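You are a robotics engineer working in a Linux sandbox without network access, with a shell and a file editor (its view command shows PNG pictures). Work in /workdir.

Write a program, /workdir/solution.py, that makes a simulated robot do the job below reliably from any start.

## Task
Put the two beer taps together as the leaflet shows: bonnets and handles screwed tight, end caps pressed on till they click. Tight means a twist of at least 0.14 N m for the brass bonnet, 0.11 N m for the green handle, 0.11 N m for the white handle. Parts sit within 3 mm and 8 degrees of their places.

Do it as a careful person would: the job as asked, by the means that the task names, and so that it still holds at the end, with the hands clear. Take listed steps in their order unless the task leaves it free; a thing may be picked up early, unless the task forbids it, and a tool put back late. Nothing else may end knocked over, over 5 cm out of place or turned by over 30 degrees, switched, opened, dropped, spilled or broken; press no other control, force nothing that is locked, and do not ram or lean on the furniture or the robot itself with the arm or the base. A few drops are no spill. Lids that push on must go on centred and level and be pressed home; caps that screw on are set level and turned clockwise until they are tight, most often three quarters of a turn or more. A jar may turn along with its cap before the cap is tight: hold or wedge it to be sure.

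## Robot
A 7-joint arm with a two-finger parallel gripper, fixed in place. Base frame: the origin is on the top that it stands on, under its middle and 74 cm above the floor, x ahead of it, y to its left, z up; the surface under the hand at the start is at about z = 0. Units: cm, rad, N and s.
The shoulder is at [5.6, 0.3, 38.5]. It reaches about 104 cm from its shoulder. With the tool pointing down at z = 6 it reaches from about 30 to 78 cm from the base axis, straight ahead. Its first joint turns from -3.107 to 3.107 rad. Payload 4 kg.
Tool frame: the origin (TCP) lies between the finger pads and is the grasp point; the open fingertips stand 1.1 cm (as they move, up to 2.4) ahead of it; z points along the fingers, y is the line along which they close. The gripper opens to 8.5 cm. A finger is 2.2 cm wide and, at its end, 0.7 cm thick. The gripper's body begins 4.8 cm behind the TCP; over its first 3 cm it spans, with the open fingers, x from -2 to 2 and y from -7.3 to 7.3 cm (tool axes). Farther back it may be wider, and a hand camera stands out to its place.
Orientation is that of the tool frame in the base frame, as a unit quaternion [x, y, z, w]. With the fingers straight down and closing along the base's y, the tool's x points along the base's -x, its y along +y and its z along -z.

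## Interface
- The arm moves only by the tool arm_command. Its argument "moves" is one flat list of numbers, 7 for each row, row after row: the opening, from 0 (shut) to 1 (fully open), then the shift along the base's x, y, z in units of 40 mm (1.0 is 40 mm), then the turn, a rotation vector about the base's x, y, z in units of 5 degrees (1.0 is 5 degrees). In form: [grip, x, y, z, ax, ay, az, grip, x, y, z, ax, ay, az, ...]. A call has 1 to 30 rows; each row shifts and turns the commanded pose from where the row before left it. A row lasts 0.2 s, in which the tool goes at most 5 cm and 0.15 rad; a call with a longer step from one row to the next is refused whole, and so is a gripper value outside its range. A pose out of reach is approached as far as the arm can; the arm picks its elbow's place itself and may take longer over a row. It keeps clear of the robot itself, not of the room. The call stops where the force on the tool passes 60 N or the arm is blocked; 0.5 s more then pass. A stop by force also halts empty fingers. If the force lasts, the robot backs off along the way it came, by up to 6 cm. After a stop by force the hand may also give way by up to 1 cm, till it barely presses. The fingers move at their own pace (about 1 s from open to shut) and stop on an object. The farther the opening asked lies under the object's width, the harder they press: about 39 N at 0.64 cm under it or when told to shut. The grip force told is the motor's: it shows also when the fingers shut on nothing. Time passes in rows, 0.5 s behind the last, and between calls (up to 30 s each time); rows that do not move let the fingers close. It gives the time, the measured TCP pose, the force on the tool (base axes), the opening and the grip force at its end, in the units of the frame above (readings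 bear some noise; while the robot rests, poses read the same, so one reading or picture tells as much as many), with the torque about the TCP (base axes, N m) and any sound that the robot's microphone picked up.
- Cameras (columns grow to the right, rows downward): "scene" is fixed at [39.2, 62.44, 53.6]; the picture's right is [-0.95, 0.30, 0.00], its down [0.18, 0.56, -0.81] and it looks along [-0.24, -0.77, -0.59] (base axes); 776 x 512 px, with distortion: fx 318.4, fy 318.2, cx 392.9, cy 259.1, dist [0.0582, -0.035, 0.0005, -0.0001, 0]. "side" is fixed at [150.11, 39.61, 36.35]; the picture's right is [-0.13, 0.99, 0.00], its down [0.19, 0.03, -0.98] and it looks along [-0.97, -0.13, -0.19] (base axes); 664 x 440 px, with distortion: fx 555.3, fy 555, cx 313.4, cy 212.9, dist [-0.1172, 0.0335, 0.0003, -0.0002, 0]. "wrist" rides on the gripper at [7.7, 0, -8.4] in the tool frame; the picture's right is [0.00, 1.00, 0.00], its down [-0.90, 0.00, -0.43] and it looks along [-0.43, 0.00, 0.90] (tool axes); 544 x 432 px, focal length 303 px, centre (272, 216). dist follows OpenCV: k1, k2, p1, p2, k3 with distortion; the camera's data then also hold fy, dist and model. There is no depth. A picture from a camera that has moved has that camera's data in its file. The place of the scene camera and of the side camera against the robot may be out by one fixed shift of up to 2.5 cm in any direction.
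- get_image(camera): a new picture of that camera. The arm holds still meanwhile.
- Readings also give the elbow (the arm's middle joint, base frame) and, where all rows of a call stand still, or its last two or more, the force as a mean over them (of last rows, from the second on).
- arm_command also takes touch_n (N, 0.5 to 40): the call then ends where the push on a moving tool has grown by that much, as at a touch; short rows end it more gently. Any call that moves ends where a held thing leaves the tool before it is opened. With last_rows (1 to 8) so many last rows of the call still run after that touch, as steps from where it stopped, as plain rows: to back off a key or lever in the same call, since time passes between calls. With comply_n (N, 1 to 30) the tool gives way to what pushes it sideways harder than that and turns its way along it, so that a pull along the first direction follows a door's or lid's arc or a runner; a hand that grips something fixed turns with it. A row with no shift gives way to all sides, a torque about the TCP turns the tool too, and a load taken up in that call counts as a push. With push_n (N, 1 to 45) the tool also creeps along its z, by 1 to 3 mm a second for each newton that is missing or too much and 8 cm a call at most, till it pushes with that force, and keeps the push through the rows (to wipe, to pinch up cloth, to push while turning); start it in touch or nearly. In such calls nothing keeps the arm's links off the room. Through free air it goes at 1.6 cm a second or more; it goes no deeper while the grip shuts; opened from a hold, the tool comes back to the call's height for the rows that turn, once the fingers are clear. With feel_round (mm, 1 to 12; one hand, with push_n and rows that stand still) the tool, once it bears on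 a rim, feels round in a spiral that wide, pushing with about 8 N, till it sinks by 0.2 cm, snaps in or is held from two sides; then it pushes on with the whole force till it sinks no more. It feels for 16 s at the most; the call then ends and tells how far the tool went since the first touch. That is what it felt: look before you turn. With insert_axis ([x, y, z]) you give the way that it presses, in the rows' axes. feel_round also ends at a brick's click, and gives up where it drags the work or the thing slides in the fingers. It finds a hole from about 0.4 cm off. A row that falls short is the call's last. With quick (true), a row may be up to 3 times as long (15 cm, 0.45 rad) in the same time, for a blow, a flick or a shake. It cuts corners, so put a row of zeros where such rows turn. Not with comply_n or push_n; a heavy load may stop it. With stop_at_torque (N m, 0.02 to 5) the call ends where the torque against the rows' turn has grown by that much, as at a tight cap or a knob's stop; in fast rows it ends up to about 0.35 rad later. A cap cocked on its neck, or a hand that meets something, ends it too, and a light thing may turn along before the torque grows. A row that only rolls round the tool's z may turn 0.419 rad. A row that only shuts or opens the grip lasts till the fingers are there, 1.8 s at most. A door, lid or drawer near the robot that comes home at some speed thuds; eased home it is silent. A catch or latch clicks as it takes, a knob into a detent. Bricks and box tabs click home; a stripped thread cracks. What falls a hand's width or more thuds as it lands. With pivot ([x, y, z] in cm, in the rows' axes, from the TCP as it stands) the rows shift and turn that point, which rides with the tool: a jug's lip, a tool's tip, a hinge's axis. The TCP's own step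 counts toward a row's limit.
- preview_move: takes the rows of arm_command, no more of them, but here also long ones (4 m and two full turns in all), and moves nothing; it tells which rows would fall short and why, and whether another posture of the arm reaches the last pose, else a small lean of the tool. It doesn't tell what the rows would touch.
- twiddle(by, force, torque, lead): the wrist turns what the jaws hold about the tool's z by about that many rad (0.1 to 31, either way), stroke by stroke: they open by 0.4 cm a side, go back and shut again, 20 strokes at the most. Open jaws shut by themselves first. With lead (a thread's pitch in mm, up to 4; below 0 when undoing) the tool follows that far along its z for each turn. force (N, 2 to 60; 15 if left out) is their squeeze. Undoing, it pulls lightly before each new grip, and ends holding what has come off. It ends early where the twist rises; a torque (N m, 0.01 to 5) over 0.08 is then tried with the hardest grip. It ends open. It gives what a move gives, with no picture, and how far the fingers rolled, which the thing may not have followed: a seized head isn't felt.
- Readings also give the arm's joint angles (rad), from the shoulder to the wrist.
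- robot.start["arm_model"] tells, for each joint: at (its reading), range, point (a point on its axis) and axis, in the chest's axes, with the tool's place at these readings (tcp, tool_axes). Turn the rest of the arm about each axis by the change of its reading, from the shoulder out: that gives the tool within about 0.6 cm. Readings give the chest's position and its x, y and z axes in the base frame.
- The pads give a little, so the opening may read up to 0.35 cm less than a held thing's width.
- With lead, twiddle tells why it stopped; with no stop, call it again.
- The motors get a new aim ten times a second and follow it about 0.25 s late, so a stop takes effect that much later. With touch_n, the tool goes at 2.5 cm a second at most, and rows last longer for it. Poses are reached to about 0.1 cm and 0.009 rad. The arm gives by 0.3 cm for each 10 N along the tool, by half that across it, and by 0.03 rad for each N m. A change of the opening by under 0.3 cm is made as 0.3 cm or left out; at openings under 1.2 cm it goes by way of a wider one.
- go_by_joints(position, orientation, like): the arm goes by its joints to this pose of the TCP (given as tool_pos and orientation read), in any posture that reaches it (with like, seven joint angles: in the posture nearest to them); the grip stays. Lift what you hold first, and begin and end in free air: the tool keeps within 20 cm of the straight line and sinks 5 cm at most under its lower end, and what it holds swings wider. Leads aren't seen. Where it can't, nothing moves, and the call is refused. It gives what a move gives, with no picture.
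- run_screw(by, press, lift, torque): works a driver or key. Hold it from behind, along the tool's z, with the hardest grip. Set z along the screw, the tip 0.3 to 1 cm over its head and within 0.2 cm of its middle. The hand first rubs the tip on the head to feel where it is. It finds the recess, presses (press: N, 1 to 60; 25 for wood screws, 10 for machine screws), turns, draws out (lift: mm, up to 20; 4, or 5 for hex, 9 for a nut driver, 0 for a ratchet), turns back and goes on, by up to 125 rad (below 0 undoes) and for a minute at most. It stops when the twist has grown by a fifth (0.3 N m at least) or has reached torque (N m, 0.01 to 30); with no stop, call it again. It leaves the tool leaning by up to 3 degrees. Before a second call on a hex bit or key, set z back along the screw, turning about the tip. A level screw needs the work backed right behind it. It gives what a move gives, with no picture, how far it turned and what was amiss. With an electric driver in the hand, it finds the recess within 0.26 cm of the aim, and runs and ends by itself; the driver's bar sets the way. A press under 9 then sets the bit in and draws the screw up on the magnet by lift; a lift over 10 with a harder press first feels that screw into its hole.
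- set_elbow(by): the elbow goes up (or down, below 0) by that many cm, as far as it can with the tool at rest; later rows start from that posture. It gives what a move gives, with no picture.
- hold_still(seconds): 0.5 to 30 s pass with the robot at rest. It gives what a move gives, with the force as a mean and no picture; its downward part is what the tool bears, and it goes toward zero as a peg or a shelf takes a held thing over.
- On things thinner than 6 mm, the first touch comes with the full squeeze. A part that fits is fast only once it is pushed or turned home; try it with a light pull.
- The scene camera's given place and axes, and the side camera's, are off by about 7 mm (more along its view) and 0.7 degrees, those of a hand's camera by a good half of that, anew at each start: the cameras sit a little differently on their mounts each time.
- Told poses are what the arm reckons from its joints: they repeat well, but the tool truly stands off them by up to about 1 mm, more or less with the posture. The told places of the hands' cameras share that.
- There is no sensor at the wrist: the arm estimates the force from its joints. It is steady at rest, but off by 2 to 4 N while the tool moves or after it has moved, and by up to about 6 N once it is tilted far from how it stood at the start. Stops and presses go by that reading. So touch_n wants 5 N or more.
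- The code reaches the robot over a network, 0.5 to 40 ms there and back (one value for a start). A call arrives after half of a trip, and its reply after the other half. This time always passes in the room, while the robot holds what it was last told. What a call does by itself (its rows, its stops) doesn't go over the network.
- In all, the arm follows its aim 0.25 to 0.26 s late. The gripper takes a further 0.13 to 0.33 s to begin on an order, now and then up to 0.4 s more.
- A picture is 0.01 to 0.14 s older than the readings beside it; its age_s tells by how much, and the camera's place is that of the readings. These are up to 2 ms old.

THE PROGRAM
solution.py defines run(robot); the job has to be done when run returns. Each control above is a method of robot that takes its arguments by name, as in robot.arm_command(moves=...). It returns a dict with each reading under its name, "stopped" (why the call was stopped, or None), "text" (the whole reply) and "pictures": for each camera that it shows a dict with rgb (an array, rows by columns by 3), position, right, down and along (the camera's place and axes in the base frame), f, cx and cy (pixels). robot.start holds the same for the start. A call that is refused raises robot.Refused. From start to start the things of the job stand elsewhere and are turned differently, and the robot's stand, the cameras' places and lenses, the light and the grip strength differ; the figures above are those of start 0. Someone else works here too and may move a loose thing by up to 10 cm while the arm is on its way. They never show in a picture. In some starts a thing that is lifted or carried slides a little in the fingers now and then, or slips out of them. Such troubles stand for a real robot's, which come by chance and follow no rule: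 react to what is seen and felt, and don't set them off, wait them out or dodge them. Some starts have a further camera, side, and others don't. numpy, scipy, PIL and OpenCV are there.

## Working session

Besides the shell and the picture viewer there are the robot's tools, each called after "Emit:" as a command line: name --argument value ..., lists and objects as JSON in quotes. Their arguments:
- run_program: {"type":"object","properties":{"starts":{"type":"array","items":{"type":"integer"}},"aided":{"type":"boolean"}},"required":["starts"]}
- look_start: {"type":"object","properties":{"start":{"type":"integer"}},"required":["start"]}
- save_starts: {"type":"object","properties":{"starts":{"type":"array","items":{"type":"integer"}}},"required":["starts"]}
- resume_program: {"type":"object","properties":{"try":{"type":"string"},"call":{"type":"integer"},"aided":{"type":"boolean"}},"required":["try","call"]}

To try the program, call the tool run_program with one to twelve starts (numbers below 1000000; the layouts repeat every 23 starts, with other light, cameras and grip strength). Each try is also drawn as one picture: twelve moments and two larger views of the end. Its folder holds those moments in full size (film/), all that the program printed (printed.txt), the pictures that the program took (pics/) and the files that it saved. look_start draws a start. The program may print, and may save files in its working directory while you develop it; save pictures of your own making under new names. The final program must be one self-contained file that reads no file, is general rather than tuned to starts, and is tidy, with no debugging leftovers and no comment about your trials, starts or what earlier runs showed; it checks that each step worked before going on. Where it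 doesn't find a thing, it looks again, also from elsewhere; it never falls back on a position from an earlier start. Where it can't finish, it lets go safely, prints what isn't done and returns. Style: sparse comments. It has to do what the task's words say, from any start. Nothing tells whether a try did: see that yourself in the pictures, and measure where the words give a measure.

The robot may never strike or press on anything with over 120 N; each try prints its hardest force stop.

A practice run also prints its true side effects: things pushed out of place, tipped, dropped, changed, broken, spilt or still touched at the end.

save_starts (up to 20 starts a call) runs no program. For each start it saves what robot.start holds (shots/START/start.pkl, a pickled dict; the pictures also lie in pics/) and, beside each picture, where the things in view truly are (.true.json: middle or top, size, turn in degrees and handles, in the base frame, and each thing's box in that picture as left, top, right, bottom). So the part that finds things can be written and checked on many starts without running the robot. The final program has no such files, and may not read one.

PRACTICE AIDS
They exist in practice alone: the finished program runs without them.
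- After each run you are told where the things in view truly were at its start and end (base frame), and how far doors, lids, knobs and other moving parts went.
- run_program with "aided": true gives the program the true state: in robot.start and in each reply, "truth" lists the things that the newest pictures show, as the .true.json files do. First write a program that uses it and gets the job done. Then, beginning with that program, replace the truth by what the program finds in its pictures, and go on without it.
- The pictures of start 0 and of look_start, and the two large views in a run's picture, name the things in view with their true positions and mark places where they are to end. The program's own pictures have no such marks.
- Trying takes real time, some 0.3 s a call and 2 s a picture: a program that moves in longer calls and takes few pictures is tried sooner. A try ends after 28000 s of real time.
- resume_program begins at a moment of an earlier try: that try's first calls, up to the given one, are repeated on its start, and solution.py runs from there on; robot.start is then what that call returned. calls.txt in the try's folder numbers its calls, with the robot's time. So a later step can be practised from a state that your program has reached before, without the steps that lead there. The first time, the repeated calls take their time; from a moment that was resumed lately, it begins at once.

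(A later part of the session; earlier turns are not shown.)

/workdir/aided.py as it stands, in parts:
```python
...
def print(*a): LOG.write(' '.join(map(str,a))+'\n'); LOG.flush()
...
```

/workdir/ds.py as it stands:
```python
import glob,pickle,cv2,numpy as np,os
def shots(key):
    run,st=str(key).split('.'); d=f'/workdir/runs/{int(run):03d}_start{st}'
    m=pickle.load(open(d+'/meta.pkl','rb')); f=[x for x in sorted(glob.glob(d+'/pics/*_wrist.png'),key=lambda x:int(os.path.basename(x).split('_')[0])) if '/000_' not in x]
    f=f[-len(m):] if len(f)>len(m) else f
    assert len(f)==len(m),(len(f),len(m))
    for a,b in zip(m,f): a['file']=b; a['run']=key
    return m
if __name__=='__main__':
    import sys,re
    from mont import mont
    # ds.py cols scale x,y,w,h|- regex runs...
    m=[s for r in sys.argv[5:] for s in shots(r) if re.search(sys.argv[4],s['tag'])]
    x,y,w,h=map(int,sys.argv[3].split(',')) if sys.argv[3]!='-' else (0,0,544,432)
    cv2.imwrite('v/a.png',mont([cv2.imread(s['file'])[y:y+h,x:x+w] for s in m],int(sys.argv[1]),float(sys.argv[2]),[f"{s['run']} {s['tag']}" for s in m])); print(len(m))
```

Emit:
run_program --starts '[34,46,47,48,49,50,51,52,53,54,55,56]' --aided true

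```text
start 34: the program ran to its end; ended at 1057 s after 484 calls; force stops 0; side effects: none; picture: runs/045_start34/film.png
truly, at the start (base frame, cm): tap tower middle [47.8, 10.6, 11.2], turned 33.0 degrees; drip pan middle [34.3, -14.1, 2.1], turned 55.0 degrees; drip grid middle [24.1, -6.9, 3.1], turned 55.0 degrees; rubber seal middle [67.5, 18.1, 1.4], turned 45.0 degrees; friction ring middle [74.6, 25.1, 1.4], turned 45.0 degrees; steel collar middle [63.6, 21.9, 1.7], turned 45.0 degrees; rubber seal middle [71.1, 21.6, 1.4], turned 45.0 degrees; friction ring middle [78.1, 28.7, 1.4], turned 45.0 degrees; steel collar middle [67.2, 25.5, 1.7], turned 45.0 degrees; brass bonnet middle [60.8, 28.3, 2.4], turned 45.0 degrees; green handle middle [62.9, 40.3, 5.1], turned 45.0 degrees; orange end cap middle [70.7, 29.0, 1.9], turned 45.0 degrees; brass bonnet middle [67.9, 35.4, 2.4], turned 45.0 degrees; white handle middle [55.8, 33.3, 5.1], turned 45.0 degrees; blue end cap middle [74.2, 32.6, 1.9], turned 45.0 degrees; tap parts board middle [65.7, 30.4, 1.1], turned 45.0 degrees
truly, at the end (base frame, cm): tap tower middle [47.8, 10.6, 11.2], turned 33.0 degrees; drip pan middle [51.0, 5.8, 2.3], turned 33.0 degrees; drip grid middle [50.9, 5.9, 3.8], turned 33.0 degrees; rubber seal middle [43.8, 7.5, 18.1], turned 37.0 degrees; friction ring middle [43.8, 7.4, 18.9], turned 59.0 degrees; steel collar middle [43.9, 7.4, 20.5], turned 58.0 degrees; rubber seal middle [52.3, 12.9, 18.1], turned 85.0 degrees; friction ring middle [52.2, 13.0, 18.9], turned 61.0 degrees; steel collar middle [52.3, 12.9, 20.5], turned 55.0 degrees; brass bonnet middle [43.9, 7.5, 18.4], turned 69.0 degrees; green handle middle [43.9, 7.5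, 25.3], turned 45.0 degrees; orange end cap middle [43.9, 7.5, 29.6], turned 54.0 degrees; brass bonnet middle [52.3, 12.9, 18.4], turned 37.0 degrees; white handle middle [52.3, 12.9, 25.3], turned 46.0 degrees; blue end cap middle [52.3, 12.9, 29.6], turned 53.0 degrees

start 46: the program ran to its end; ended at 1072 s after 468 calls; force stops 0; side effects: none; picture: runs/045_start46/film.png
truly, at the start (base frame, cm): tap tower middle [49.4, 12.8, 11.2], turned 42.0 degrees; drip pan middle [35.0, -12.7, 2.1], turned 30.0 degrees; drip grid middle [28.7, -1.9, 3.1], turned 30.0 degrees; rubber seal middle [67.5, 18.1, 1.4], turned 45.0 degrees; friction ring middle [74.6, 25.1, 1.4], turned 45.0 degrees; steel collar middle [63.6, 21.9, 1.7], turned 45.0 degrees; rubber seal middle [71.1, 21.6, 1.4], turned 45.0 degrees; friction ring middle [78.1, 28.7, 1.4], turned 45.0 degrees; steel collar middle [67.2, 25.5, 1.7], turned 45.0 degrees; brass bonnet middle [60.8, 28.3, 2.4], turned 45.0 degrees; green handle middle [62.9, 40.3, 5.1], turned 45.0 degrees; orange end cap middle [70.7, 29.0, 1.9], turned 45.0 degrees; brass bonnet middle [67.9, 35.4, 2.4], turned 45.0 degrees; white handle middle [55.8, 33.3, 5.1], turned 45.0 degrees; blue end cap middle [74.2, 32.6, 1.9], turned 45.0 degrees
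truly, at the end (base frame, cm): tap tower middle [49.3, 12.3, 11.2], turned 40.0 degrees; drip pan middle [53.1, 7.8, 2.3], turned 40.0 degrees; drip grid middle [53.0, 7.8, 3.8], turned 40.0 degrees; rubber seal middle [45.9, 8.7, 18.1], turned 100.0 degrees; friction ring middle [45.9, 8.7, 18.9], turned 58.0 degrees; steel collar middle [45.8, 8.7, 20.5], turned 67.0 degrees; rubber seal middle [53.5, 15.2, 18.1], turned 48.0 degrees; friction ring middle [53.4, 15.1, 18.9], turned 75.0 degrees; steel collar middle [53.4, 15.1, 20.5], turned 78.0 degrees; brass bonnet middle [45.9, 8.7, 18.4], turned -173.0 degrees; green handle middle [45.9, 8.7, 25.3], turned 53.0 degrees; orange end cap middle [45.9, 8.7, 29.6], turned 64.0 degrees; brass bonnet middle [53.5, 15.2, 18.4], turned 44.0 degrees; white handle middle [53.5, 15.2, 25.3], turned 52.0 degrees; blue end cap middle [53.5, 15.2, 29.6], turned 59.0 degrees; tap parts board middle [65.6, 30.4, 1.1], turned 45.0 degrees

start 47: the program ran to its end; ended at 1064 s after 484 calls; force stops 0; side effects: none; picture: runs/045_start47/film.png
truly, at the start (base frame, cm): tap tower middle [51.9, 10.3, 11.2], turned 42.0 degrees; drip pan middle [31.4, -14.6, 2.1], turned 48.0 degrees; drip grid middle [22.1, -6.2, 3.1], turned 48.0 degrees; rubber seal middle [67.5, 18.1, 1.4], turned 45.0 degrees; friction ring middle [74.6, 25.1, 1.4], turned 45.0 degrees; steel collar middle [63.6, 21.9, 1.7], turned 45.0 degrees; rubber seal middle [71.1, 21.6, 1.4], turned 45.0 degrees; friction ring middle [78.1, 28.7, 1.4], turned 45.0 degrees; steel collar middle [67.2, 25.5, 1.7], turned 45.0 degrees; brass bonnet middle [60.8, 28.3, 2.4], turned 45.0 degrees; green handle middle [62.9, 40.3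, 5.1], turned 45.0 degrees; orange end cap middle [70.7, 29.0, 1.9], turned 45.0 degrees; brass bonnet middle [67.9, 35.4, 2.4], turned 45.0 degrees; white handle middle [55.8, 33.3, 5.1], turned 45.0 degrees; blue end cap middle [74.2, 32.6, 1.9], turned 45.0 degrees; orange t-shirt middle [27.9, 31.3, 1.3], its own corners (two of the hem, then the upper outer ends) [[16.6, 32.6, 2.5], [26.8, 42.9, 2.4], [23.3, 29.7, 1.0], [30.0, 34.8, 0.5]], the middle of its top edge [34.3, 25.0, 0.6], 22% lying open
truly, at the end (base frame, cm): tap tower middle [51.9, 10.3, 11.2], turned 41.0 degrees; drip pan middle [55.8, 5.9, 2.3], turned 41.0 degrees; drip grid middle [55.7, 6.0, 3.8], turned 41.0 degrees; rubber seal middle [48.5, 6.6, 18.1], turned 47.0 degrees; friction ring middle [48.4, 6.6, 18.9], turned 67.0 degrees; steel collar middle [48.4, 6.6, 20.5], turned 66.0 degrees; rubber seal middle [56.0, 13.2, 18.1], turned 94.0 degrees; friction ring middle [56.0, 13.3, 18.9], turned 66.0 degrees; steel collar middle [56.0, 13.3, 20.5], turned 64.0 degrees; brass bonnet middle [48.5, 6.6, 18.4], turned 77.0 degrees; green handle middle [48.5, 6.6, 25.3], turned 54.0 degrees; orange end cap middle [48.5, 6.6, 29.6], turned 63.0 degrees; brass bonnet middle [56.0, 13.3, 18.4], turned 44.0 degrees; white handle middle [56.0, 13.3, 25.3], turned 53.0 degrees; blue end cap middle [56.0, 13.3, 29.6], turned 61.0 degrees; tap parts board middle [65.7, 30.4, 1.1], turned 45.0 degrees
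truly, parts that move: left curtain slides from 0 (shut) to 806 (open) mm: 644.6 at the start, 644.6 to 644.6 on the way, 644.6 at the end

start 48: the program ran to its end; ended at 1043 s after 456 calls; force stops 0; side effects: none; picture: runs/045_start48/film.png
truly, at the start (base frame, cm): tap tower middle [49.2, 12.6, 11.2], turned 46.0 degrees; drip pan middle [32.5, -16.7, 2.1], turned 34.0 degrees; drip grid middle [25.6, -6.3, 3.1], turned 34.0 degrees; rubber seal middle [67.5, 18.1, 1.4], turned 45.0 degrees; friction ring middle [74.6, 25.1, 1.4], turned 45.0 degrees; steel collar middle [63.6, 21.9, 1.7], turned 45.0 degrees; rubber seal middle [71.1, 21.6, 1.4], turned 45.0 degrees; friction ring middle [78.1, 28.7, 1.4], turned 45.0 degrees; steel collar middle [67.2, 25.5, 1.7], turned 45.0 degrees; brass bonnet middle [60.8, 28.3, 2.4], turned 45.0 degrees; green handle middle [62.9, 40.3, 5.1], turned 45.0 degrees; orange end cap middle [70.7, 29.0, 1.9], turned 45.0 degrees; brass bonnet middle [67.9, 35.4, 2.4], turned 45.0 degrees; white handle middle [55.8, 33.3, 5.1], turned 45.0 degrees; blue end cap middle [74.2, 32.6, 1.9], turned 45.0 degrees; drip tray board middle [28.9, -11.3, 1.1], turned 34.0 degrees
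truly, at the end (base frame, cm): tap tower middle [49.2, 12.6, 11.2], turned 46.0 degrees; drip pan middle [53.3, 8.5, 2.3], turned 46.0 degrees; drip grid middle [53.4, 8.6, 3.8], turned 46.0 degrees; rubber seal middle [46.1, 8.6, 18.1], turned 50.0 degrees; friction ring middle [46.0, 8.6, 18.9], turned 72.0 degrees; steel collar middle [46.1, 8.7, 20.5], turned 72.0 degrees; rubber seal middle [53.1, 15.8, 18.1], turned 102.0 degrees; friction ring middle [53.0, 15.9, 18.9], turned 64.0 degrees; steel collar middle [52.9, 15.8, 20.5], turned 69.0 degrees; brass bonnet middle [46.1, 8.6, 18.4], turned 81.0 degrees; green handle middle [46.1, 8.6, 25.3], turned 57.0 degrees; orange end cap middle [46.1, 8.6, 29.6], turned 67.0 degrees; brass bonnet middle [53.0, 15.9, 18.4], turned 48.0 degrees; white handle middle [53.0, 15.9, 25.3], turned 59.0 degrees; blue end cap middle [53.0, 15.9, 29.6], turned 66.0 degrees; tap parts board middle [65.7, 30.4, 1.1], turned 45.0 degrees

start 49: the program ran to its end; ended at 1014 s after 452 calls; force stops 0; side effects: none; picture: runs/045_start49/film.png
truly, at the start (base frame, cm): tap tower middle [46.2, 9.6, 11.2], turned 41.0 degrees; drip pan middle [34.6, -15.4, 2.1], turned 40.0 degrees; drip grid middle [26.5, -5.8, 3.1], turned 40.0 degrees; rubber seal middle [67.1, 18.6, 1.4], turned 46.0 degrees; friction ring middle [74.1, 25.7, 1.4], turned 46.0 degrees; steel collar middle [63.2, 22.5, 1.7], turned 46.0 degrees; rubber seal middle [70.6, 22.2, 1.4], turned 46.0 degrees; friction ring middle [77.6, 29.3, 1.4], turned 46.0 degrees; steel collar middle [66.7, 26.0, 1.7], turned 46.0 degrees; brass bonnet middle [60.3, 28.8, 2.4], turned 46.0 degrees; green handle middle [62.3, 40.8, 5.1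], turned 46.0 degrees; orange end cap middle [70.2, 29.6, 1.9], turned 46.0 degrees; brass bonnet middle [67.3, 35.9, 2.4], turned 46.0 degrees; white handle middle [55.3, 33.7, 5.1], turned 46.0 degrees; blue end cap middle [73.7, 33.2, 1.9], turned 46.0 degrees; orange t-shirt middle [27.9, 31.3, 1.3], its own corners (two of the hem, then the upper outer ends) [[16.6, 32.6, 2.5], [26.8, 42.9, 2.4], [23.3, 29.7, 1.0], [30.0, 34.8, 0.5]], the middle of its top edge [34.3, 25.0, 0.6], 22% lying open
truly, at the end (base frame, cm): tap tower middle [46.3, 9.6, 11.2], turned 41.0 degrees; drip pan middle [50.1, 5.2, 2.3], turned 41.0 degrees; drip grid middle [49.9, 5.2, 3.8], turned 41.0 degrees; rubber seal middle [42.8, 5.9, 18.1], turned 46.0 degrees; friction ring middle [42.9, 5.9, 18.9], turned 66.0 degrees; steel collar middle [42.8, 6.0, 20.5], turned 66.0 degrees; rubber seal middle [50.4, 12.4, 18.1], turned 43.0 degrees; friction ring middle [50.4, 12.5, 18.9], turned 65.0 degrees; steel collar middle [50.3, 12.4, 20.5], turned 63.0 degrees; brass bonnet middle [42.8, 5.9, 18.4], turned 76.0 degrees; green handle middle [42.8, 5.9, 25.3], turned 53.0 degrees; orange end cap middle [42.8, 5.9, 29.6], turned 62.0 degrees; brass bonnet middle [50.4, 12.5, 18.4], turned 41.0 degrees; white handle middle [50.4, 12.5, 25.3], turned 57.0 degrees; blue end cap middle [50.4, 12.5, 29.6], turned 60.0 degrees

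start 50: the program ran to its end; ended at 1092 s after 483 calls; force stops 0; side effects: none; picture: runs/045_start50/film.png
truly, at the start (base frame, cm): tap tower middle [48.9, 14.3, 11.2], turned 48.0 degrees; drip pan middle [34.8, -13.4, 2.1], turned 38.0 degrees; drip grid middle [27.1, -3.6, 3.1], turned 38.0 degrees; rubber seal middle [67.5, 18.1, 1.4], turned 45.0 degrees; friction ring middle [74.6, 25.1, 1.4], turned 45.0 degrees; steel collar middle [63.6, 21.9, 1.7], turned 45.0 degrees; rubber seal middle [71.1, 21.6, 1.4], turned 45.0 degrees; friction ring middle [78.1, 28.7, 1.4], turned 45.0 degrees; steel collar middle [67.2, 25.5, 1.7], turned 45.0 degrees; brass bonnet middle [60.8, 28.3, 2.4], turned 45.0 degrees; green handle middle [62.9, 40.3, 5.1], turned 45.0 degrees; orange end cap middle [70.7, 29.0, 1.9], turned 45.0 degrees; brass bonnet middle [67.9, 35.4, 2.4], turned 45.0 degrees; white handle middle [55.8, 33.3, 5.1], turned 45.0 degrees; blue end cap middle [74.2, 32.6, 1.9], turned 45.0 degrees; left curtain middle [14.2, 59.9, 43.4], slid to 64.46 (shut 0.0, open 80.6)
truly, at the end (base frame, cm): tap tower middle [48.9, 14.3, 11.2], turned 48.0 degrees; drip pan middle [53.3, 10.4, 2.3], turned 48.0 degrees; drip grid middle [53.2, 10.5, 3.8], turned 48.0 degrees; rubber seal middle [46.0, 10.2, 18.1], turned 110.0 degrees; friction ring middle [45.9, 10.2, 18.9], turned 81.0 degrees; steel collar middle [45.9, 10.2, 20.5], turned 71.0 degrees; rubber seal middle [52.7, 17.7, 18.1], turned 57.0 degrees; friction ring middle [52.6, 17.7, 18.9], turned 72.0 degrees; steel collar middle [52.6, 17.7, 20.5], turned 70.0 degrees; brass bonnet middle [45.9, 10.2, 18.4], turned 81.0 degrees; green handle middle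 [45.9, 10.2, 25.3], turned 60.0 degrees; orange end cap middle [45.9, 10.2, 29.6], turned 68.0 degrees; brass bonnet middle [52.6, 17.6, 18.4], turned 50.0 degrees; white handle middle [52.6, 17.6, 25.3], turned 61.0 degrees; blue end cap middle [52.6, 17.6, 29.6], turned 68.0 degrees; tap parts board middle [65.7, 30.4, 1.1], turned 45.0 degrees
truly, parts that move: left curtain slides from 0 (shut) to 806 (open) mm: 644.6 at the start, 644.6 to 644.6 on the way, 644.6 at the end

start 51: the program ran to its end; ended at 1531 s after 712 calls; force stops 0; side effects: none; picture: runs/045_start51/film.png
truly, at the start (base frame, cm): tap tower middle [48.4, 10.5, 11.2], turned 52.0 degrees; drip pan middle [32.0, -15.4, 2.1], turned 32.0 degrees; drip grid middle [25.5, -4.8, 3.1], turned 32.0 degrees; rubber seal middle [67.5, 18.1, 1.4], turned 45.0 degrees; friction ring middle [74.6, 25.1, 1.4], turned 45.0 degrees; steel collar middle [63.6, 21.9, 1.7], turned 45.0 degrees; rubber seal middle [71.1, 21.6, 1.4], turned 45.0 degrees; friction ring middle [78.1, 28.7, 1.4], turned 45.0 degrees; steel collar middle [67.2, 25.5, 1.7], turned 45.0 degrees; brass bonnet middle [60.8, 28.3, 2.4], turned 45.0 degrees; green handle middle [62.9, 40.3, 5.1], turned 45.0 degrees; orange end cap middle [70.7, 29.0, 1.9], turned 45.0 degrees; brass bonnet middle [67.9, 35.4, 2.4], turned 45.0 degrees; white handle middle [55.8, 33.3, 5.1], turned 45.0 degrees; blue end cap middle [74.2, 32.6, 1.9], turned 45.0 degrees; drip tray board middle [28.6, -9.9, 1.1], turned 32.0 degrees
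truly, at the end (base frame, cm): tap tower middle [48.4, 10.5, 11.2], turned 52.0 degrees; drip pan middle [53.1, 6.9, 2.3], turned 52.0 degrees; drip grid middle [53.0, 7.1, 3.8], turned 52.0 degrees; rubber seal middle [45.7, 6.2, 18.1], turned 112.0 degrees; friction ring middle [45.7, 6.3, 18.9], turned 80.0 degrees; steel collar middle [45.6, 6.2, 20.5], turned 77.0 degrees; rubber seal middle [51.8, 14.1, 18.1], turned 54.0 degrees; friction ring middle [51.8, 14.1, 18.9], turned 76.0 degrees; steel collar middle [51.8, 14.1, 20.5], turned 85.0 degrees; brass bonnet middle [45.7, 6.2, 18.4], turned 89.0 degrees; green handle middle [45.7, 6.2, 25.3], turned 66.0 degrees; orange end cap middle [45.7, 6.2, 29.6], turned 84.0 degrees; brass bonnet middle [51.9, 14.1, 18.4], turned 54.0 degrees; white handle middle [51.9, 14.1, 25.3], turned 64.0 degrees; blue end cap middle [51.9, 14.1, 29.6], turned 24.0 degrees

start 52: the program ran to its end; ended at 1107 s after 506 calls; force stops 0; side effects: none; picture: runs/045_start52/film.png
truly, at the start (base frame, cm): tap tower middle [51.3, 8.3, 11.2], turned 36.0 degrees; drip pan middle [32.3, -16.3, 2.1], turned 46.0 degrees; drip grid middle [23.3, -7.6, 3.1], turned 46.0 degrees; rubber seal middle [67.5, 18.1, 1.4], turned 45.0 degrees; friction ring middle [74.6, 25.1, 1.4], turned 45.0 degrees; steel collar middle [63.6, 21.9, 1.7], turned 45.0 degrees; rubber seal middle [71.1, 21.6, 1.4], turned 45.0 degrees; friction ring middle [78.1, 28.7, 1.4], turned 45.0 degrees; steel collar middle [67.2, 25.5, 1.7], turned 45.0 degrees; brass bonnet middle [60.8, 28.3, 2.4], turned 45.0 degrees; green handle middle [62.9, 40.3, 5.1], turned 45.0 degrees; orange end cap middle [70.7, 29.0, 1.9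], turned 45.0 degrees; brass bonnet middle [67.9, 35.4, 2.4], turned 45.0 degrees; white handle middle [55.8, 33.3, 5.1], turned 45.0 degrees; blue end cap middle [74.2, 32.6, 1.9], turned 45.0 degrees; tap parts board middle [65.7, 30.4, 1.1], turned 45.0 degrees
truly, at the end (base frame, cm): tap tower middle [51.3, 8.3, 11.2], turned 36.0 degrees; drip pan middle [54.7, 3.6, 2.3], turned 36.0 degrees; drip grid middle [54.6, 3.7, 3.8], turned 36.0 degrees; rubber seal middle [47.6, 5.0, 18.1], turned 56.0 degrees; friction ring middle [47.6, 5.0, 18.9], turned 56.0 degrees; steel collar middle [47.6, 5.0, 20.5], turned 60.0 degrees; rubber seal middle [55.7, 10.8, 18.1], turned 89.0 degrees; friction ring middle [55.7, 10.8, 18.9], turned 72.0 degrees; steel collar middle [55.6, 10.8, 20.5], turned 59.0 degrees; brass bonnet middle [47.6, 5.0, 18.4], turned 72.0 degrees; green handle middle [47.6, 5.0, 25.3], turned 47.0 degrees; orange end cap middle [47.6, 5.0, 29.6], turned 57.0 degrees; brass bonnet middle [55.7, 10.8, 18.4], turned 36.0 degrees; white handle middle [55.7, 10.8, 25.3], turned 48.0 degrees; blue end cap middle [55.7, 10.8, 29.6], turned 62.0 degrees

start 53: the program ran to its end; ended at 1030 s after 468 calls; force stops 0; side effects: none; picture: runs/045_start53/film.png
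truly, at the start (base frame, cm): tap tower middle [46.9, 11.4, 11.2], turned 47.0 degrees; drip pan middle [32.0, -11.9, 2.1], turned 47.0 degrees; drip grid middle [22.8, -3.4, 3.1], turned 47.0 degrees; rubber seal middle [67.5, 18.0, 1.4], turned 45.0 degrees; friction ring middle [74.6, 25.1, 1.4], turned 45.0 degrees; steel collar middle [63.6, 21.9, 1.7], turned 45.0 degrees; rubber seal middle [71.1, 21.6, 1.4], turned 45.0 degrees; friction ring middle [78.1, 28.6, 1.4], turned 45.0 degrees; steel collar middle [67.2, 25.5, 1.7], turned 45.0 degrees; brass bonnet middle [60.8, 28.3, 2.4], turned 45.0 degrees; green handle middle [62.9, 40.3, 5.1], turned 45.0 degrees; orange end cap middle [70.7, 29.0, 1.9], turned 45.0 degrees; brass bonnet middle [67.9, 35.4, 2.4], turned 45.0 degrees; white handle middle [55.9, 33.2, 5.1], turned 45.0 degrees; blue end cap middle [74.2, 32.5, 1.9], turned 45.0 degrees; orange t-shirt middle [27.9, 31.3, 1.3], its own corners (two of the hem, then the upper outer ends) [[16.6, 32.6, 2.5], [26.8, 42.9, 2.4], [23.3, 29.7, 1.0], [30.1, 34.7, 0.5]], the middle of its top edge [34.3, 25.0, 0.6], 22% lying open
truly, at the end (base frame, cm): tap tower middle [46.9, 11.4, 11.2], turned 47.0 degrees; drip pan middle [51.2, 7.4, 2.3], turned 47.0 degrees; drip grid middle [51.1, 7.5, 3.8], turned 47.0 degrees; rubber seal middle [43.9, 7.4, 18.1], turned 76.0 degrees; friction ring middle [43.8, 7.5, 18.9], turned 73.0 degrees; steel collar middle [43.8, 7.5, 20.5], turned 72.0 degrees; rubber seal middle [50.7, 14.7, 18.2], turned 49.0 degrees; friction ring middle [50.6, 14.8, 19.0], turned 71.0 degrees; steel collar middle [50.6, 14.7, 20.5], turned 70.0 degrees; brass bonnet middle [43.8, 7.4, 18.4], turned 83.0 degrees; green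 handle middle [43.8, 7.4, 25.3], turned 58.0 degrees; orange end cap middle [43.8, 7.4, 29.6], turned 68.0 degrees; brass bonnet middle [50.7, 14.7, 18.4], turned 47.0 degrees; white handle middle [50.7, 14.7, 25.3], turned 60.0 degrees; blue end cap middle [50.7, 14.7, 29.6], turned 66.0 degrees

start 54: the program ran to its end; ended at 1220 s after 586 calls; force stops 0; side effects: none; picture: runs/045_start54/film.png
truly, at the start (base frame, cm): tap tower middle [48.5, 10.6, 11.2], turned 51.0 degrees; drip pan middle [32.8, -15.3, 2.1], turned 49.0 degrees; drip grid middle [23.4, -7.0, 3.1], turned 49.0 degrees; rubber seal middle [66.8, 18.8, 1.4], turned 44.0 degrees; friction ring middle [74.1, 25.7, 1.4], turned 44.0 degrees; steel collar middle [63.0, 22.8, 1.7], turned 44.0 degrees; rubber seal middle [70.4, 22.2, 1.4], turned 44.0 degrees; friction ring middle [77.7, 29.1, 1.4], turned 44.0 degrees; steel collar middle [66.6, 26.2, 1.7], turned 44.0 degrees; brass bonnet middle [60.4, 29.2, 2.4], turned 44.0 degrees; green handle middle [62.8, 41.2, 5.1], turned 44.0 degrees; orange end cap middle [70.3, 29.6, 1.9], turned 44.0 degrees; brass bonnet middle [67.6, 36.1, 2.4], turned 44.0 degrees; white handle middle [55.5, 34.3, 5.1], turned 44.0 degrees; blue end cap middle [73.9, 33.1, 1.9], turned 44.0 degrees; orange t-shirt middle [27.9, 31.3, 1.3], its own corners (two of the hem, then the upper outer ends) [[16.6, 32.6, 2.5], [26.8, 42.9, 2.4], [23.3, 29.7, 1.0], [30.0, 34.8, 0.5]], the middle of its top edge [34.3, 25.0, 0.6], 22% lying open
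truly, at the end (base frame, cm): tap tower middle [48.5, 10.6, 11.2], turned 51.0 degrees; drip pan middle [53.0, 7.0, 2.3], turned 51.0 degrees; drip grid middle [52.9, 7.1, 3.8], turned 51.0 degrees; rubber seal middle [45.7, 6.4, 18.1], turned 122.0 degrees; friction ring middle [45.7, 6.4, 18.9], turned 74.0 degrees; steel collar middle [45.7, 6.4, 20.5], turned 73.0 degrees; rubber seal middle [52.1, 14.2, 18.1], turned 101.0 degrees; friction ring middle [52.1, 14.1, 18.9], turned 73.0 degrees; steel collar middle [52.1, 14.2, 20.5], turned 81.0 degrees; brass bonnet middle [45.7, 6.4, 18.4], turned 51.0 degrees; green handle middle [45.7, 6.4, 25.3], turned 60.0 degrees; orange end cap middle [45.7, 6.4, 29.6], turned 70.0 degrees; brass bonnet middle [52.0, 14.2, 18.4], turned 53.0 degrees; white handle middle [52.0, 14.2, 25.3], turned 60.0 degrees; blue end cap middle [52.0, 14.2, 29.6], turned 68.0 degrees
truly, parts that move: left curtain slides from 0 (shut) to 806 (open) mm: 644.6 at the start, 644.6 to 644.6 on the way, 644.6 at the end

start 55: the program ran to its end; ended at 1125 s after 516 calls; force stops 0; side effects: none; picture: runs/045_start55/film.png
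truly, at the start (base frame, cm): tap tower middle [50.8, 8.5, 11.2], turned 56.0 degrees; drip pan middle [34.9, -13.5, 2.1], turned 57.0 degrees; drip grid middle [24.4, -6.7, 3.1], turned 57.0 degrees; rubber seal middle [67.5, 18.1, 1.4], turned 45.0 degrees; friction ring middle [74.6, 25.1, 1.4], turned 45.0 degrees; steel collar middle [63.6, 21.9, 1.7], turned 45.0 degrees; rubber seal middle [71.1, 21.6, 1.4], turned 45.0 degrees; friction ring middle [78.1, 28.7, 1.4], turned 45.0 degrees; steel collar middle [67.2, 25.5, 1.7], turned 45.0 degrees; brass bonnet middle [60.8, 28.3, 2.4], turned 45.0 degrees; green handle middle [62.9, 40.3, 5.1], turned 45.0 degrees; orange end cap middle [70.7, 29.0, 1.9], turned 45.0 degrees; brass bonnet middle [67.9, 35.4, 2.4], turned 45.0 degrees; white handle middle [55.8, 33.3, 5.1], turned 45.0 degrees; blue end cap middle [74.2, 32.6, 1.9], turned 45.0 degrees; left curtain middle [14.2, 59.9, 43.4], slid to 64.46 (shut 0.0, open 80.6)
truly, at the end (base frame, cm): tap tower middle [50.8, 8.5, 11.2], turned 56.0 degrees; drip pan middle [55.7, 5.2, 2.3], turned 56.0 degrees; drip grid middle [55.7, 5.2, 3.8], turned 56.0 degrees; rubber seal middle [48.5, 4.0, 18.1], turned 112.0 degrees; friction ring middle [48.4, 4.0, 18.9], turned 82.0 degrees; steel collar middle [48.4, 4.1, 20.5], turned 81.0 degrees; rubber seal middle [54.1, 12.3, 18.1], turned 66.0 degrees; friction ring middle [54.0, 12.3, 18.9], turned 80.0 degrees; steel collar middle [54.0, 12.4, 20.5], turned 79.0 degrees; brass bonnet middle [48.4, 4.0, 18.4], turned 51.0 degrees; green handle middle [48.4, 4.0, 25.3], turned 67.0 degrees; orange end cap middle [48.4, 4.0, 29.6], turned 77.0 degrees; brass bonnet middle [54.0, 12.3, 18.4], turned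 57.0 degrees; white handle middle [54.0, 12.3, 25.3], turned 69.0 degrees; blue end cap middle [54.0, 12.3, 29.6], turned 76.0 degrees
truly, parts that move: left curtain slides from 0 (shut) to 806 (open) mm: 644.6 at the start, 644.6 to 644.6 on the way, 644.6 at the end

start 56: the program ran to its end; ended at 1168 s after 529 calls; force stops 0; side effects: none; picture: runs/045_start56/film.png
truly, at the start (base frame, cm): tap tower middle [49.6, 9.4, 11.2], turned 51.0 degrees; drip pan middle [34.8, -12.2, 2.1], turned 41.0 degrees; drip grid middle [26.5, -2.8, 3.1], turned 41.0 degrees; rubber seal middle [67.5, 18.1, 1.4], turned 45.0 degrees; friction ring middle [74.6, 25.1, 1.4], turned 45.0 degrees; steel collar middle [63.6, 21.9, 1.7], turned 45.0 degrees; rubber seal middle [71.1, 21.6, 1.4], turned 45.0 degrees; friction ring middle [78.1, 28.7, 1.4], turned 45.0 degrees; steel collar middle [67.2, 25.5, 1.7], turned 45.0 degrees; brass bonnet middle [60.8, 28.3, 2.4], turned 45.0 degrees; green handle middle [62.9, 40.3, 5.1], turned 45.0 degrees; orange end cap middle [70.7, 29.0, 1.9], turned 45.0 degrees; brass bonnet middle [67.9, 35.4, 2.4], turned 45.0 degrees; white handle middle [55.8, 33.3, 5.1], turned 45.0 degrees; blue end cap middle [74.2, 32.6, 1.9], turned 45.0 degrees; drip tray board middle [30.5, -7.4, 1.1], turned 41.0 degrees
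truly, at the end (base frame, cm): tap tower middle [49.6, 9.4, 11.2], turned 51.0 degrees; drip pan middle [54.1, 5.7, 2.3], turned 52.0 degrees; drip grid middle [54.2, 5.7, 3.8], turned 52.0 degrees; rubber seal middle [46.9, 5.2, 18.1], turned 57.0 degrees; friction ring middle [46.8, 5.2, 18.9], turned 77.0 degrees; steel collar middle [46.9, 5.2, 20.5], turned 77.0 degrees; rubber seal middle [53.2, 13.0, 18.1], turned 104.0 degrees; friction ring middle [53.1, 12.9, 18.9], turned 77.0 degrees; steel collar middle [53.1, 13.0, 20.5], turned 74.0 degrees; brass bonnet middle [46.9, 5.2, 18.4], turned 90.0 degrees; green handle middle [46.9, 5.2, 25.3], turned 66.0 degrees; orange end cap middle [46.9, 5.2, 29.6], turned 73.0 degrees; brass bonnet middle [53.1, 13.0, 18.4], turned 71.0 degrees; white handle middle [53.1, 13.0, 25.3], turned 65.0 degrees; blue end cap middle [53.1, 13.0, 29.6], turned 71.0 degrees
```

```bash
cd /workdir; for s in 34 46 47 48 49 50 51 52 53 54 55 56; do echo "--- $s: $(cat runs/045_start$s/printed.txt | head -3) survey $(grep -c 'survey ->' runs/045_start$s/log.txt) again $(grep -c 'tower_again ->' runs/045_start$s/log.txt) grasp_tray $(grep -c 'grasp_tray ->' runs/045_start$s/log.txt) feel_top $(grep -c 'feel_top ->' runs/045_start$s/log.txt) snaps $(grep -c 'snap' runs/045_start$s/log.txt)"; grep "!!\|search\|turn_over\|inspect" runs/045_start$s/log.txt | cut -c1-150;  done
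```

```text
--- 34:  survey 1 again 2 grasp_tray 3 feel_top 12 snaps 2
--- 46:  survey 1 again 1 grasp_tray 2 feel_top 13 snaps 2
--- 47:  survey 1 again 1 grasp_tray 4 feel_top 12 snaps 2
--- 48:  survey 1 again 0 grasp_tray 3 feel_top 12 snaps 2
--- 49:  survey 1 again 0 grasp_tray 3 feel_top 12 snaps 2
--- 50:  survey 1 again 0 grasp_tray 4 feel_top 12 snaps 2
--- 51:  survey 1 again 0 grasp_tray 5 feel_top 12 snaps 2
    !! carry Slipped it slipped out of the fingers TRUE [63.9, 23.7, 2.5] y-82.0 t86 rel [ 0.1   2.77 32.87] j[ 0.6 -0.1]
  !! thread Slipped it slipped out of the fingers TRUE [63.9, 23.7, 2.5] y-82.0 t86 rel [ 0.1   2.77 32.87] j[ 0.6 -0.1]
    inspect -> None  TRUE [63.9, 23.7, 2.5] y-83.0 t85 rel [-6.45 -9.7  11.86] j[ 1.2 -0.3]
      inspect -> ([63.58 23.55  2.54] [ 0.93  0.34 -0.13])  TRUE [63.9, 23.7, 2.5] y-83.0 t85 rel [ 0.49 -0.17 13.34] j[0.9 0.2]
    search -> ([63.58 23.55  2.54] [ 0.93  0.34 -0.13])  TRUE [63.9, 23.7, 2.5] y-83.0 t85 rel [ 0.49 -0.17 13.34] j[0.9 0.2]
    turn_over -> None  TRUE [29.3, -16.5, 2.5] y-127.0 t90 rel [-0.03  0.04  7.26] j[0.7 0.2]
    inspect -> ([ 29.01 -16.19   2.56] [ 0.8  -0.6  -0.02])  TRUE [29.3, -16.5, 2.5] y-127.0 t90 rel [ 0.36  0.1  13.37] j[0.4 0.2]
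    turn_over -> None  
    inspect -> ([ 29.07 -16.77   2.83] [-0. -0. -1.])  
    turn_over -> None  TRUE [34.2, -13.6, 2.5] y125.0 t90 rel [-0.22  0.03  7.19] j[-1.3  2.5]
    inspect -> ([ 33.5  -14.03   2.46] [0.83 0.56 0.03])  TRUE [34.2, -13.6, 2.5] y125.0 t90 rel [ 0.46 -0.09 13.38] j[0.5 0. ]
    turn_over -> None  TRUE [30.6, -16.6, 1.9] y-62.0 t0 rel [-0.79 -0.09  7.16] j[1.2 0.3]
    inspect -> ([ 30.58 -16.53   1.06] [0. 0. 1.])  TRUE [30.6, -16.6, 1.9] y-62.0 t0 rel [-0.8  -0.54 14.23] j[0.4 0.2]
--- 52:  survey 1 again 0 grasp_tray 6 feel_top 12 snaps 2
--- 53:  survey 1 again 0 grasp_tray 4 feel_top 12 snaps 2
--- 54:  survey 1 again 0 grasp_tray 5 feel_top 12 snaps 2
  !! set_tray_down Slipped it slipped out of the fingers TRUE [32.8, -15.4, 2.1] y49.0 t0 rel [-7.01 -5.71  6.64] j[ 0.8 -0.3]
    !! carry Slipped it slipped out of the fingers TRUE [65.6, 27.1, 1.7] y56.0 t0 rel [ 1.6   1.08 20.22] j[ 0.9 -0.1]
  !! thread Slipped it slipped out of the fingers TRUE [65.6, 27.1, 1.7] y56.0 t0 rel [ 1.6   1.08 20.22] j[ 0.9 -0.1]
    inspect -> ([65.68 27.18  1.05] [ 0. -0.  1.])  TRUE [65.6, 27.1, 1.7] y56.0 t0 rel [ 0.65 -1.07 14.06] j[ 1.2 -0.1]
      !! take Slipped the fingers missed it TRUE [63.1, 34.1, 1.7] y52.0 t0 rel [-6.11 -4.21  1.73] j[1.2 0.1]
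    !! pick Slipped the fingers missed it TRUE [63.1, 34.1, 1.7] y52.0 t0 rel [-6.11 -4.21  1.73] j[1.2 0.1]
  !! fetch Slipped the fingers missed it TRUE [63.1, 34.1, 1.7] y52.0 t0 rel [-6.11 -4.21  1.73] j[1.2 0.1]
    inspect -> None  TRUE [63.1, 34.1, 1.7] y52.0 t0 rel [ 6.7  -3.28 13.1 ] j[ 1.2 -0.2]
      inspect -> ([63.19 34.14  0.92] [ 0. -0.  1.])  TRUE [63.1, 34.1, 1.7] y52.0 t0 rel [ 0.35  0.03 14.1 ] j[ 1.2 -0. ]
    search -> ([63.19 34.14  0.92] [ 0. -0.  1.])  TRUE [63.1, 34.1, 1.7] y52.0 t0 rel [ 0.35  0.03 14.1 ] j[ 1.2 -0. ]
--- 55:  survey 1 again 0 grasp_tray 3 feel_top 12 snaps 2
    inspect -> None  TRUE [61.2, 37.2, 2.4] y42.0 t0 rel [-8.77 -0.09 15.07] j[0.9 0.3]
      inspect -> ([61.25 37.18  1.  ] [0. 0. 1.])  TRUE [61.2, 37.2, 2.4] y42.0 t0 rel [ 0.05 -0.05 13.36] j[ 1.2 -0.1]
    search -> ([61.25 37.18  1.  ] [0. 0. 1.])  TRUE [61.2, 37.2, 2.4] y42.0 t0 rel [ 0.05 -0.05 13.36] j[ 1.2 -0.1]
--- 56:  survey 1 again 0 grasp_tray 3 feel_top 12 snaps 2
      !! take Slipped the fingers missed it TRUE [64.2, 31.6, 2.4] y45.0 t0 rel [-5.34  0.17  1.71] j[ 1.4 -0.1]
    !! pick Slipped the fingers missed it TRUE [64.2, 31.6, 2.4] y45.0 t0 rel [-5.34  0.17  1.71] j[ 1.4 -0.1]
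  !! fetch Slipped the fingers missed it TRUE [64.2, 31.6, 2.4] y45.0 t0 rel [-5.34  0.17  1.71] j[ 1.4 -0.1]
    inspect -> None  TRUE [64.2, 31.6, 2.4] y45.0 t0 rel [-4.88  1.62 11.23] j[ 0.9 -0.1]
      inspect -> ([64.23 31.66  0.89] [-0. -0.  1.])  TRUE [64.2, 31.6, 2.4] y45.0 t0 rel [-0.24  0.4  13.6 ] j[1.2 0. ]
    search -> ([64.23 31.66  0.89] [-0. -0.  1.])  TRUE [64.2, 31.6, 2.4] y45.0 t0 rel [-0.24  0.4  13.6 ] j[1.2 0. ]
```

```bash
cd /workdir && python3 - <<'E'
from ds import shots
last=None
for s in shots('45.46'):
    t=[x for x in s['truth'] if x['name']=='tap tower']
    if t and (t[0]['centre'],t[0]['yaw'])!=last:
        last=(t[0]['centre'],t[0]['yaw']); print(s['call'],s['tag'],last)
E
grep "twi\|== " runs/045_start46/log.txt | cut -c1-150
```

```text
7 survey/find_plates None ([49.4, 12.8, 11.2], 42.0)
261 assemble/fetch/pick second bonnet ([49.4, 12.7, 11.2], 42.0)
373 assemble/fetch/pick white handle ([49.3, 12.3, 11.2], 40.0)
== drip pan call 19 t 32.8
== drip grid call 42 t 68.2
== first seal call 102 t 155.1
== second seal call 132 t 200.8
== first friction ring call 175 t 260.9
== second friction ring call 201 t 296.1
== first bonnet call 229 t 349.9
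      #249 twi {} [46.04  8.9  20.41] F [1.7, -1.4, 1.6] gap 4.4 16.93   
      #250 twi {} [46.01  8.91 20.28] F [1.2, -0.9, 0.5] gap 4.4 5.62  the twist at the wrist rose to the torque asked for 
== second bonnet call 257 t 496.4
      #278 twi {} [53.43 15.62 20.2 ] F [0.6, -0.1, -0.9] gap 4.36 16.581   
      #279 twi {} [53.46 15.67 20.17] F [-0.5, -1.0, 0.4] gap 4.28 2.077  the twist at the wrist rose to the torque asked for 
== first collar call 286 t 631.4
== second collar call 313 t 666.8
== green handle call 340 t 711.8
      #361 twi {} [45.85  8.75 28.51] F [0.7, -1.1, -0.9] gap 4.24 16.93   
      #362 twi {} [45.84  8.59 28.51] F [-0.7, -1.2, -0.9] gap 4.24 1.658  the twist at the wrist rose to the torque asked for 
== white handle call 369 t 849.9
      #403 twi {} [53.51 15.11 28.29] F [2.0, -0.9, -1.3] gap 4.24 16.581   
      #404 twi {} [53.46 15.13 28.3 ] F [0.7, -2.2, -0.4] gap 4.24 2.077  the twist at the wrist rose to the torque asked for 
== orange cap call 411 t 999.2
== blue cap call 439 t 1034.7
```

```bash
cd /workdir && sed -n '/== first bonnet/,/== second bonnet/p' runs/045_start46/log.txt | grep -v "fit_shape\|fit_plates\|best_grasp" | cut -c1-175 | tail -24; sed -n '/== green handle/,/== white handle/p' runs/045_start46/log.txt | grep -v "fit_shape\|best_grasp" | cut -c1-175 | tail -24; echo; for s in 34 46 47; do grep -B8 "tower_again ->" runs/045_start$s/log.txt | grep "fit_plates\|in_place" | cut -c1-140; grep "survey ->" runs/045_start$s/log.txt | cut -c1-60; done
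```

```text
        #236 arm {'touch_n': 10} [60.73 28.28  4.16] F [0.4, -2.4, -1.1] gap 4.44    
      take -> None  TRUE [60.8, 28.3, 2.4] y45.0 t0 rel [0.09 0.01 1.77] j[ 1.1 -0. ]
    pick -> True  TRUE [60.8, 28.3, 2.4] y45.0 t0 rel [0.09 0.01 1.77] j[ 1.1 -0. ]
  fetch -> None  TRUE [60.8, 28.3, 2.4] y45.0 t0 rel [0.09 0.01 1.77] j[ 1.1 -0. ]
    carry -> None  TRUE [45.9, 9.1, 26.0] y76.0 t0 rel [0.05 0.   1.78] j[ 0.4 -0.2]
    look_at_held -> view hold [-0.    0.    3.26] foot 24.52 TRUE [45.9, 9.1, 26.0] y76.0 t0 rel [0.05 0.   1.78] j[ 0.4 -0.2]
    in_place -> P(49.34 12.85 42.5)  TRUE [45.9, 9.1, 26.0] y76.0 t0 rel [0.05 0.   1.78] j[ 0.4 -0.2]
      #241 arm {'touch_n': 10} [46.69  8.37 27.04] F [1.2, -0.6, 0.6] gap 2.88    
      #242 arm {'touch_n': 10} [46.56  8.24 26.54] F [-0.1, -0.7, 0.0] gap 2.88    
      #243 arm {'touch_n': 6} [46.67  8.42 25.5 ] F [0.1, -0.4, 1.2] gap 2.88   stopped in row 7: the force on the tool changed by as much as was aske 
    feel_foot -> True hold [-0.01 -0.    3.1 ] foot 24.00 TRUE [46.1, 9.1, 25.3] y78.0 t1 rel [0.08 0.03 1.8 ] j[ 0.4 -0.2]
    look_at_held -> view hold [ 0.03 -0.    3.1 ] foot 24.00 TRUE [46.1, 9.1, 25.3] y78.0 t1 rel [0.08 0.03 1.8 ] j[ 0.4 -0.2]
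    #246 arm {'touch_n': 10} [46.05  9.07 26.31] F [1.7, -1.1, -0.3] gap 2.88    
    #247 arm {'touch_n': 10} [45.91  9.03 26.03] F [0.9, 0.0, -0.6] gap 2.88    
    #248 arm {'touch_n': 7} [45.94  9.07 20.83] F [1.2, -2.5, 1.7] gap 2.88   stopped in row 20: the force on the tool changed by as much as was ask 
  thread -> None hold [ 0.03 -0.    3.1 ] foot 17.73 TRUE [46.0, 9.1, 19.1] y78.0 t1 rel [0.08 0.03 1.73] j[ 0.5 -0.2]
      #249 twi {} [46.04  8.9  20.41] F [1.7, -1.4, 1.6] gap 4.4 16.93   
      #250 twi {} [46.01  8.91 20.28] F [1.2, -0.9, 0.5] gap 4.4 5.62  the twist at the wrist rose to the torque asked for 
    screw -> True  TRUE [46.0, 8.9, 18.4] y-171.0 t0 rel [ 0.04 -0.01  1.88] j[0.6 0.8]
  drive -> True hold [ 0.03 -0.    3.1 ] foot 17.18 TRUE [46.0, 8.9, 18.4] y-171.0 t0 rel [ 0.04 -0.01  1.88] j[0.6 0.8]
    #254 arm {'touch_n': 16} [46.    9.2  22.21] F [1.5, -1.1, 0.8] gap 1.2   stopped in row 18: the force on the tool changed by as much as was ask 
  feel_top -> 19.81  TRUE [46.0, 8.9, 18.4] y-171.0 t0 rel [-0.15  0.22  5.92] j[ 0.4 -0. ]
assemble -> None  TRUE [46.0, 8.9, 18.4] y-171.0 t0 rel [-0.15  0.22  5.92] j[ 0.4 -0. ]
== second bonnet call 257 t 496.4
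    pick -> True  TRUE [62.9, 40.2, 5.1] y45.0 t1 rel [ 0.   -0.03  3.1 ] j[ 1.3 -0.1]
  fetch -> None  TRUE [62.9, 40.2, 5.1] y45.0 t1 rel [ 0.   -0.03  3.1 ] j[ 1.3 -0.1]
    carry -> None  TRUE [46.0, 9.2, 28.7] y52.0 t1 rel [ 0.09 -0.02  3.1 ] j[ 0.3 -0.2]
    look_at_held -> view hold [-0.02 -0.    7.27] foot 24.53 TRUE [46.0, 9.2, 28.7] y52.0 t1 rel [ 0.09 -0.02  3.1 ] j[ 0.3 -0.2]
      fit_plates -> ({P(49.38 12.71 42.2)} [-0.17 -0.1   0.88  0.46  0.34  0.28 -0.   -0.41] {33})  cpu 0.0
    in_place -> P(49.38 12.71 42.2)  TRUE [46.0, 9.2, 28.7] y52.0 t1 rel [ 0.09 -0.02  3.1 ] j[ 0.3 -0.2]
      #352 arm {'touch_n': 10} [46.37  8.68 30.98] F [-0.1, -2.6, -0.5] gap 2.88    
      #353 arm {'touch_n': 10} [46.38  8.73 30.58] F [2.1, -0.9, -0.1] gap 2.88    
      #354 arm {'touch_n': 6} [46.37  8.67 29.59] F [0.5, 0.4, 1.2] gap 2.88   stopped in row 7: the force on the tool changed by as much as was aske 
    feel_foot -> True hold [-0.02  0.    7.19] foot 23.88 TRUE [46.0, 9.1, 28.0] y52.0 t1 rel [ 0.01 -0.03  3.07] j[ 0.3 -0.2]
    look_at_held -> view hold [-0.    0.    7.19] foot 23.88 TRUE [46.0, 9.1, 28.0] y52.0 t1 rel [ 0.01 -0.03  3.07] j[ 0.3 -0.2]
    #357 arm {'touch_n': 10} [45.97  9.1  30.36] F [1.1, 0.7, -0.9] gap 2.88    
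    #358 arm {'touch_n': 10} [46.01  8.95 30.1 ] F [0.8, -0.8, -0.5] gap 2.88    
    #359 arm {'touch_n': 7} [46.01  9.02 29.55] F [2.1, -0.2, 0.3] gap 2.84   stopped in row 4: the force on the tool changed by as much as was aske 
    #360 arm {'push_n': 10, 'feel_round': 3} [45.79  8.62 28.75] F [0.9, -2.7, 1.4] gap 2.84   stopped in row 6: it sank and bears again, or is held from two sides;  
  thread -> None hold [-0.    0.    7.19] foot 21.56 TRUE [45.9, 8.7, 25.7] y51.0 t0 rel [ 0.08 -0.02  3.05] j[ 0.4 -0.2]
      #361 twi {} [45.85  8.75 28.51] F [0.7, -1.1, -0.9] gap 4.24 16.93   
      #362 twi {} [45.84  8.59 28.51] F [-0.7, -1.2, -0.9] gap 4.24 1.658  the twist at the wrist rose to the torque asked for 
    screw -> True  TRUE [45.9, 8.7, 25.3] y53.0 t0 rel [-0.11  0.01  3.21] j[0.4 0.7]
  drive -> True hold [-0.    0.    7.19] foot 21.32 TRUE [45.9, 8.7, 25.3] y53.0 t0 rel [-0.11  0.01  3.21] j[0.4 0.7]
    #366 arm {'touch_n': 16} [46.04  9.07 31.14] F [0.6, -1.6, 2.6] gap 1.16   stopped in row 10: the force on the tool changed by as much as was ask 
  feel_top -> 28.74  TRUE [45.9, 8.7, 25.3] y53.0 t0 rel [-0.28  0.23  7.95] j[0.3 0.2]
assemble -> None  TRUE [45.9, 8.7, 25.3] y53.0 t0 rel [-0.28  0.23  7.95] j[0.3 0.2]
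== white handle call 369 t 849.9

      fit_plates -> ({P(47.55 10.62 34.3)} [-0.1  -0.09  0.14  0.09 -0.62 -0.54 -0.01 -0.26] {22})  cpu 0.0
    in_place -> None  TRUE [43.7, 7.4, 24.9] y58.0 t0 rel [-0.14 -0.05  2.09] j[ 0.3 -0.2]
      fit_plates -> ({P(47.78 10.45 32.9)} [-0.1  -0.09  0.14  0.09 -0.62 -0.54 -0.01 -0.26] {164})  cpu 0.1
      fit_plates -> ({P(47.65 10.67 34.0)} [-0.1  -0.09  0.14  0.09 -0.62 -0.54 -0.01 -0.26] {21})  cpu 0.0
    in_place -> None  TRUE [43.8, 7.4, 25.3] y57.0 t0 rel [-0.07 -0.06  1.68] j[ 0.4 -0.1]
      fit_plates -> ({P(47.80 10.49 32.9)} [-0.1  -0.09  0.14  0.09 -0.62 -0.54 -0.01 -0.26] {178})  cpu 0.0
survey -> None (P(47.77 10.50 33.0) P(65.84 30.31 44.9) P(28
      fit_plates -> ({P(49.34 12.28 40.5)} [-0.17 -0.1   0.88  0.46  0.34  0.28 -0.   -0.41] {53})  cpu 0.0
    in_place -> None  TRUE [53.3, 15.8, 28.7] y54.0 t0 rel [ 0.09 -0.01  2.92] j[0.5 0.2]
      fit_plates -> ({P(49.36 12.24 40.5)} [-0.17 -0.1   0.88  0.46  0.34  0.28 -0.   -0.41] {245})  cpu 0.0
survey -> None (P(49.38 12.73 42.5) P(65.80 30.42 45.1) P(31
      fit_plates -> ({P(51.71 10.60 41.8)} [-0.34  0.59  0.68  0.58 -0.25 -0.37  0.   -0.57] {30})  cpu 0.0
    in_place -> None  TRUE [48.6, 6.8, 25.2] y66.0 t0 rel [0.08 0.02 1.83] j[ 0.4 -0.2]
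      fit_plates -> ({P(51.90 10.39 41.6)} [-0.34  0.59  0.68  0.58 -0.25 -0.37  0.   -0.57] {178})  cpu 0.1
survey -> None (P(51.90 10.42 41.8) P(65.69 30.46 45.2) P(26
```

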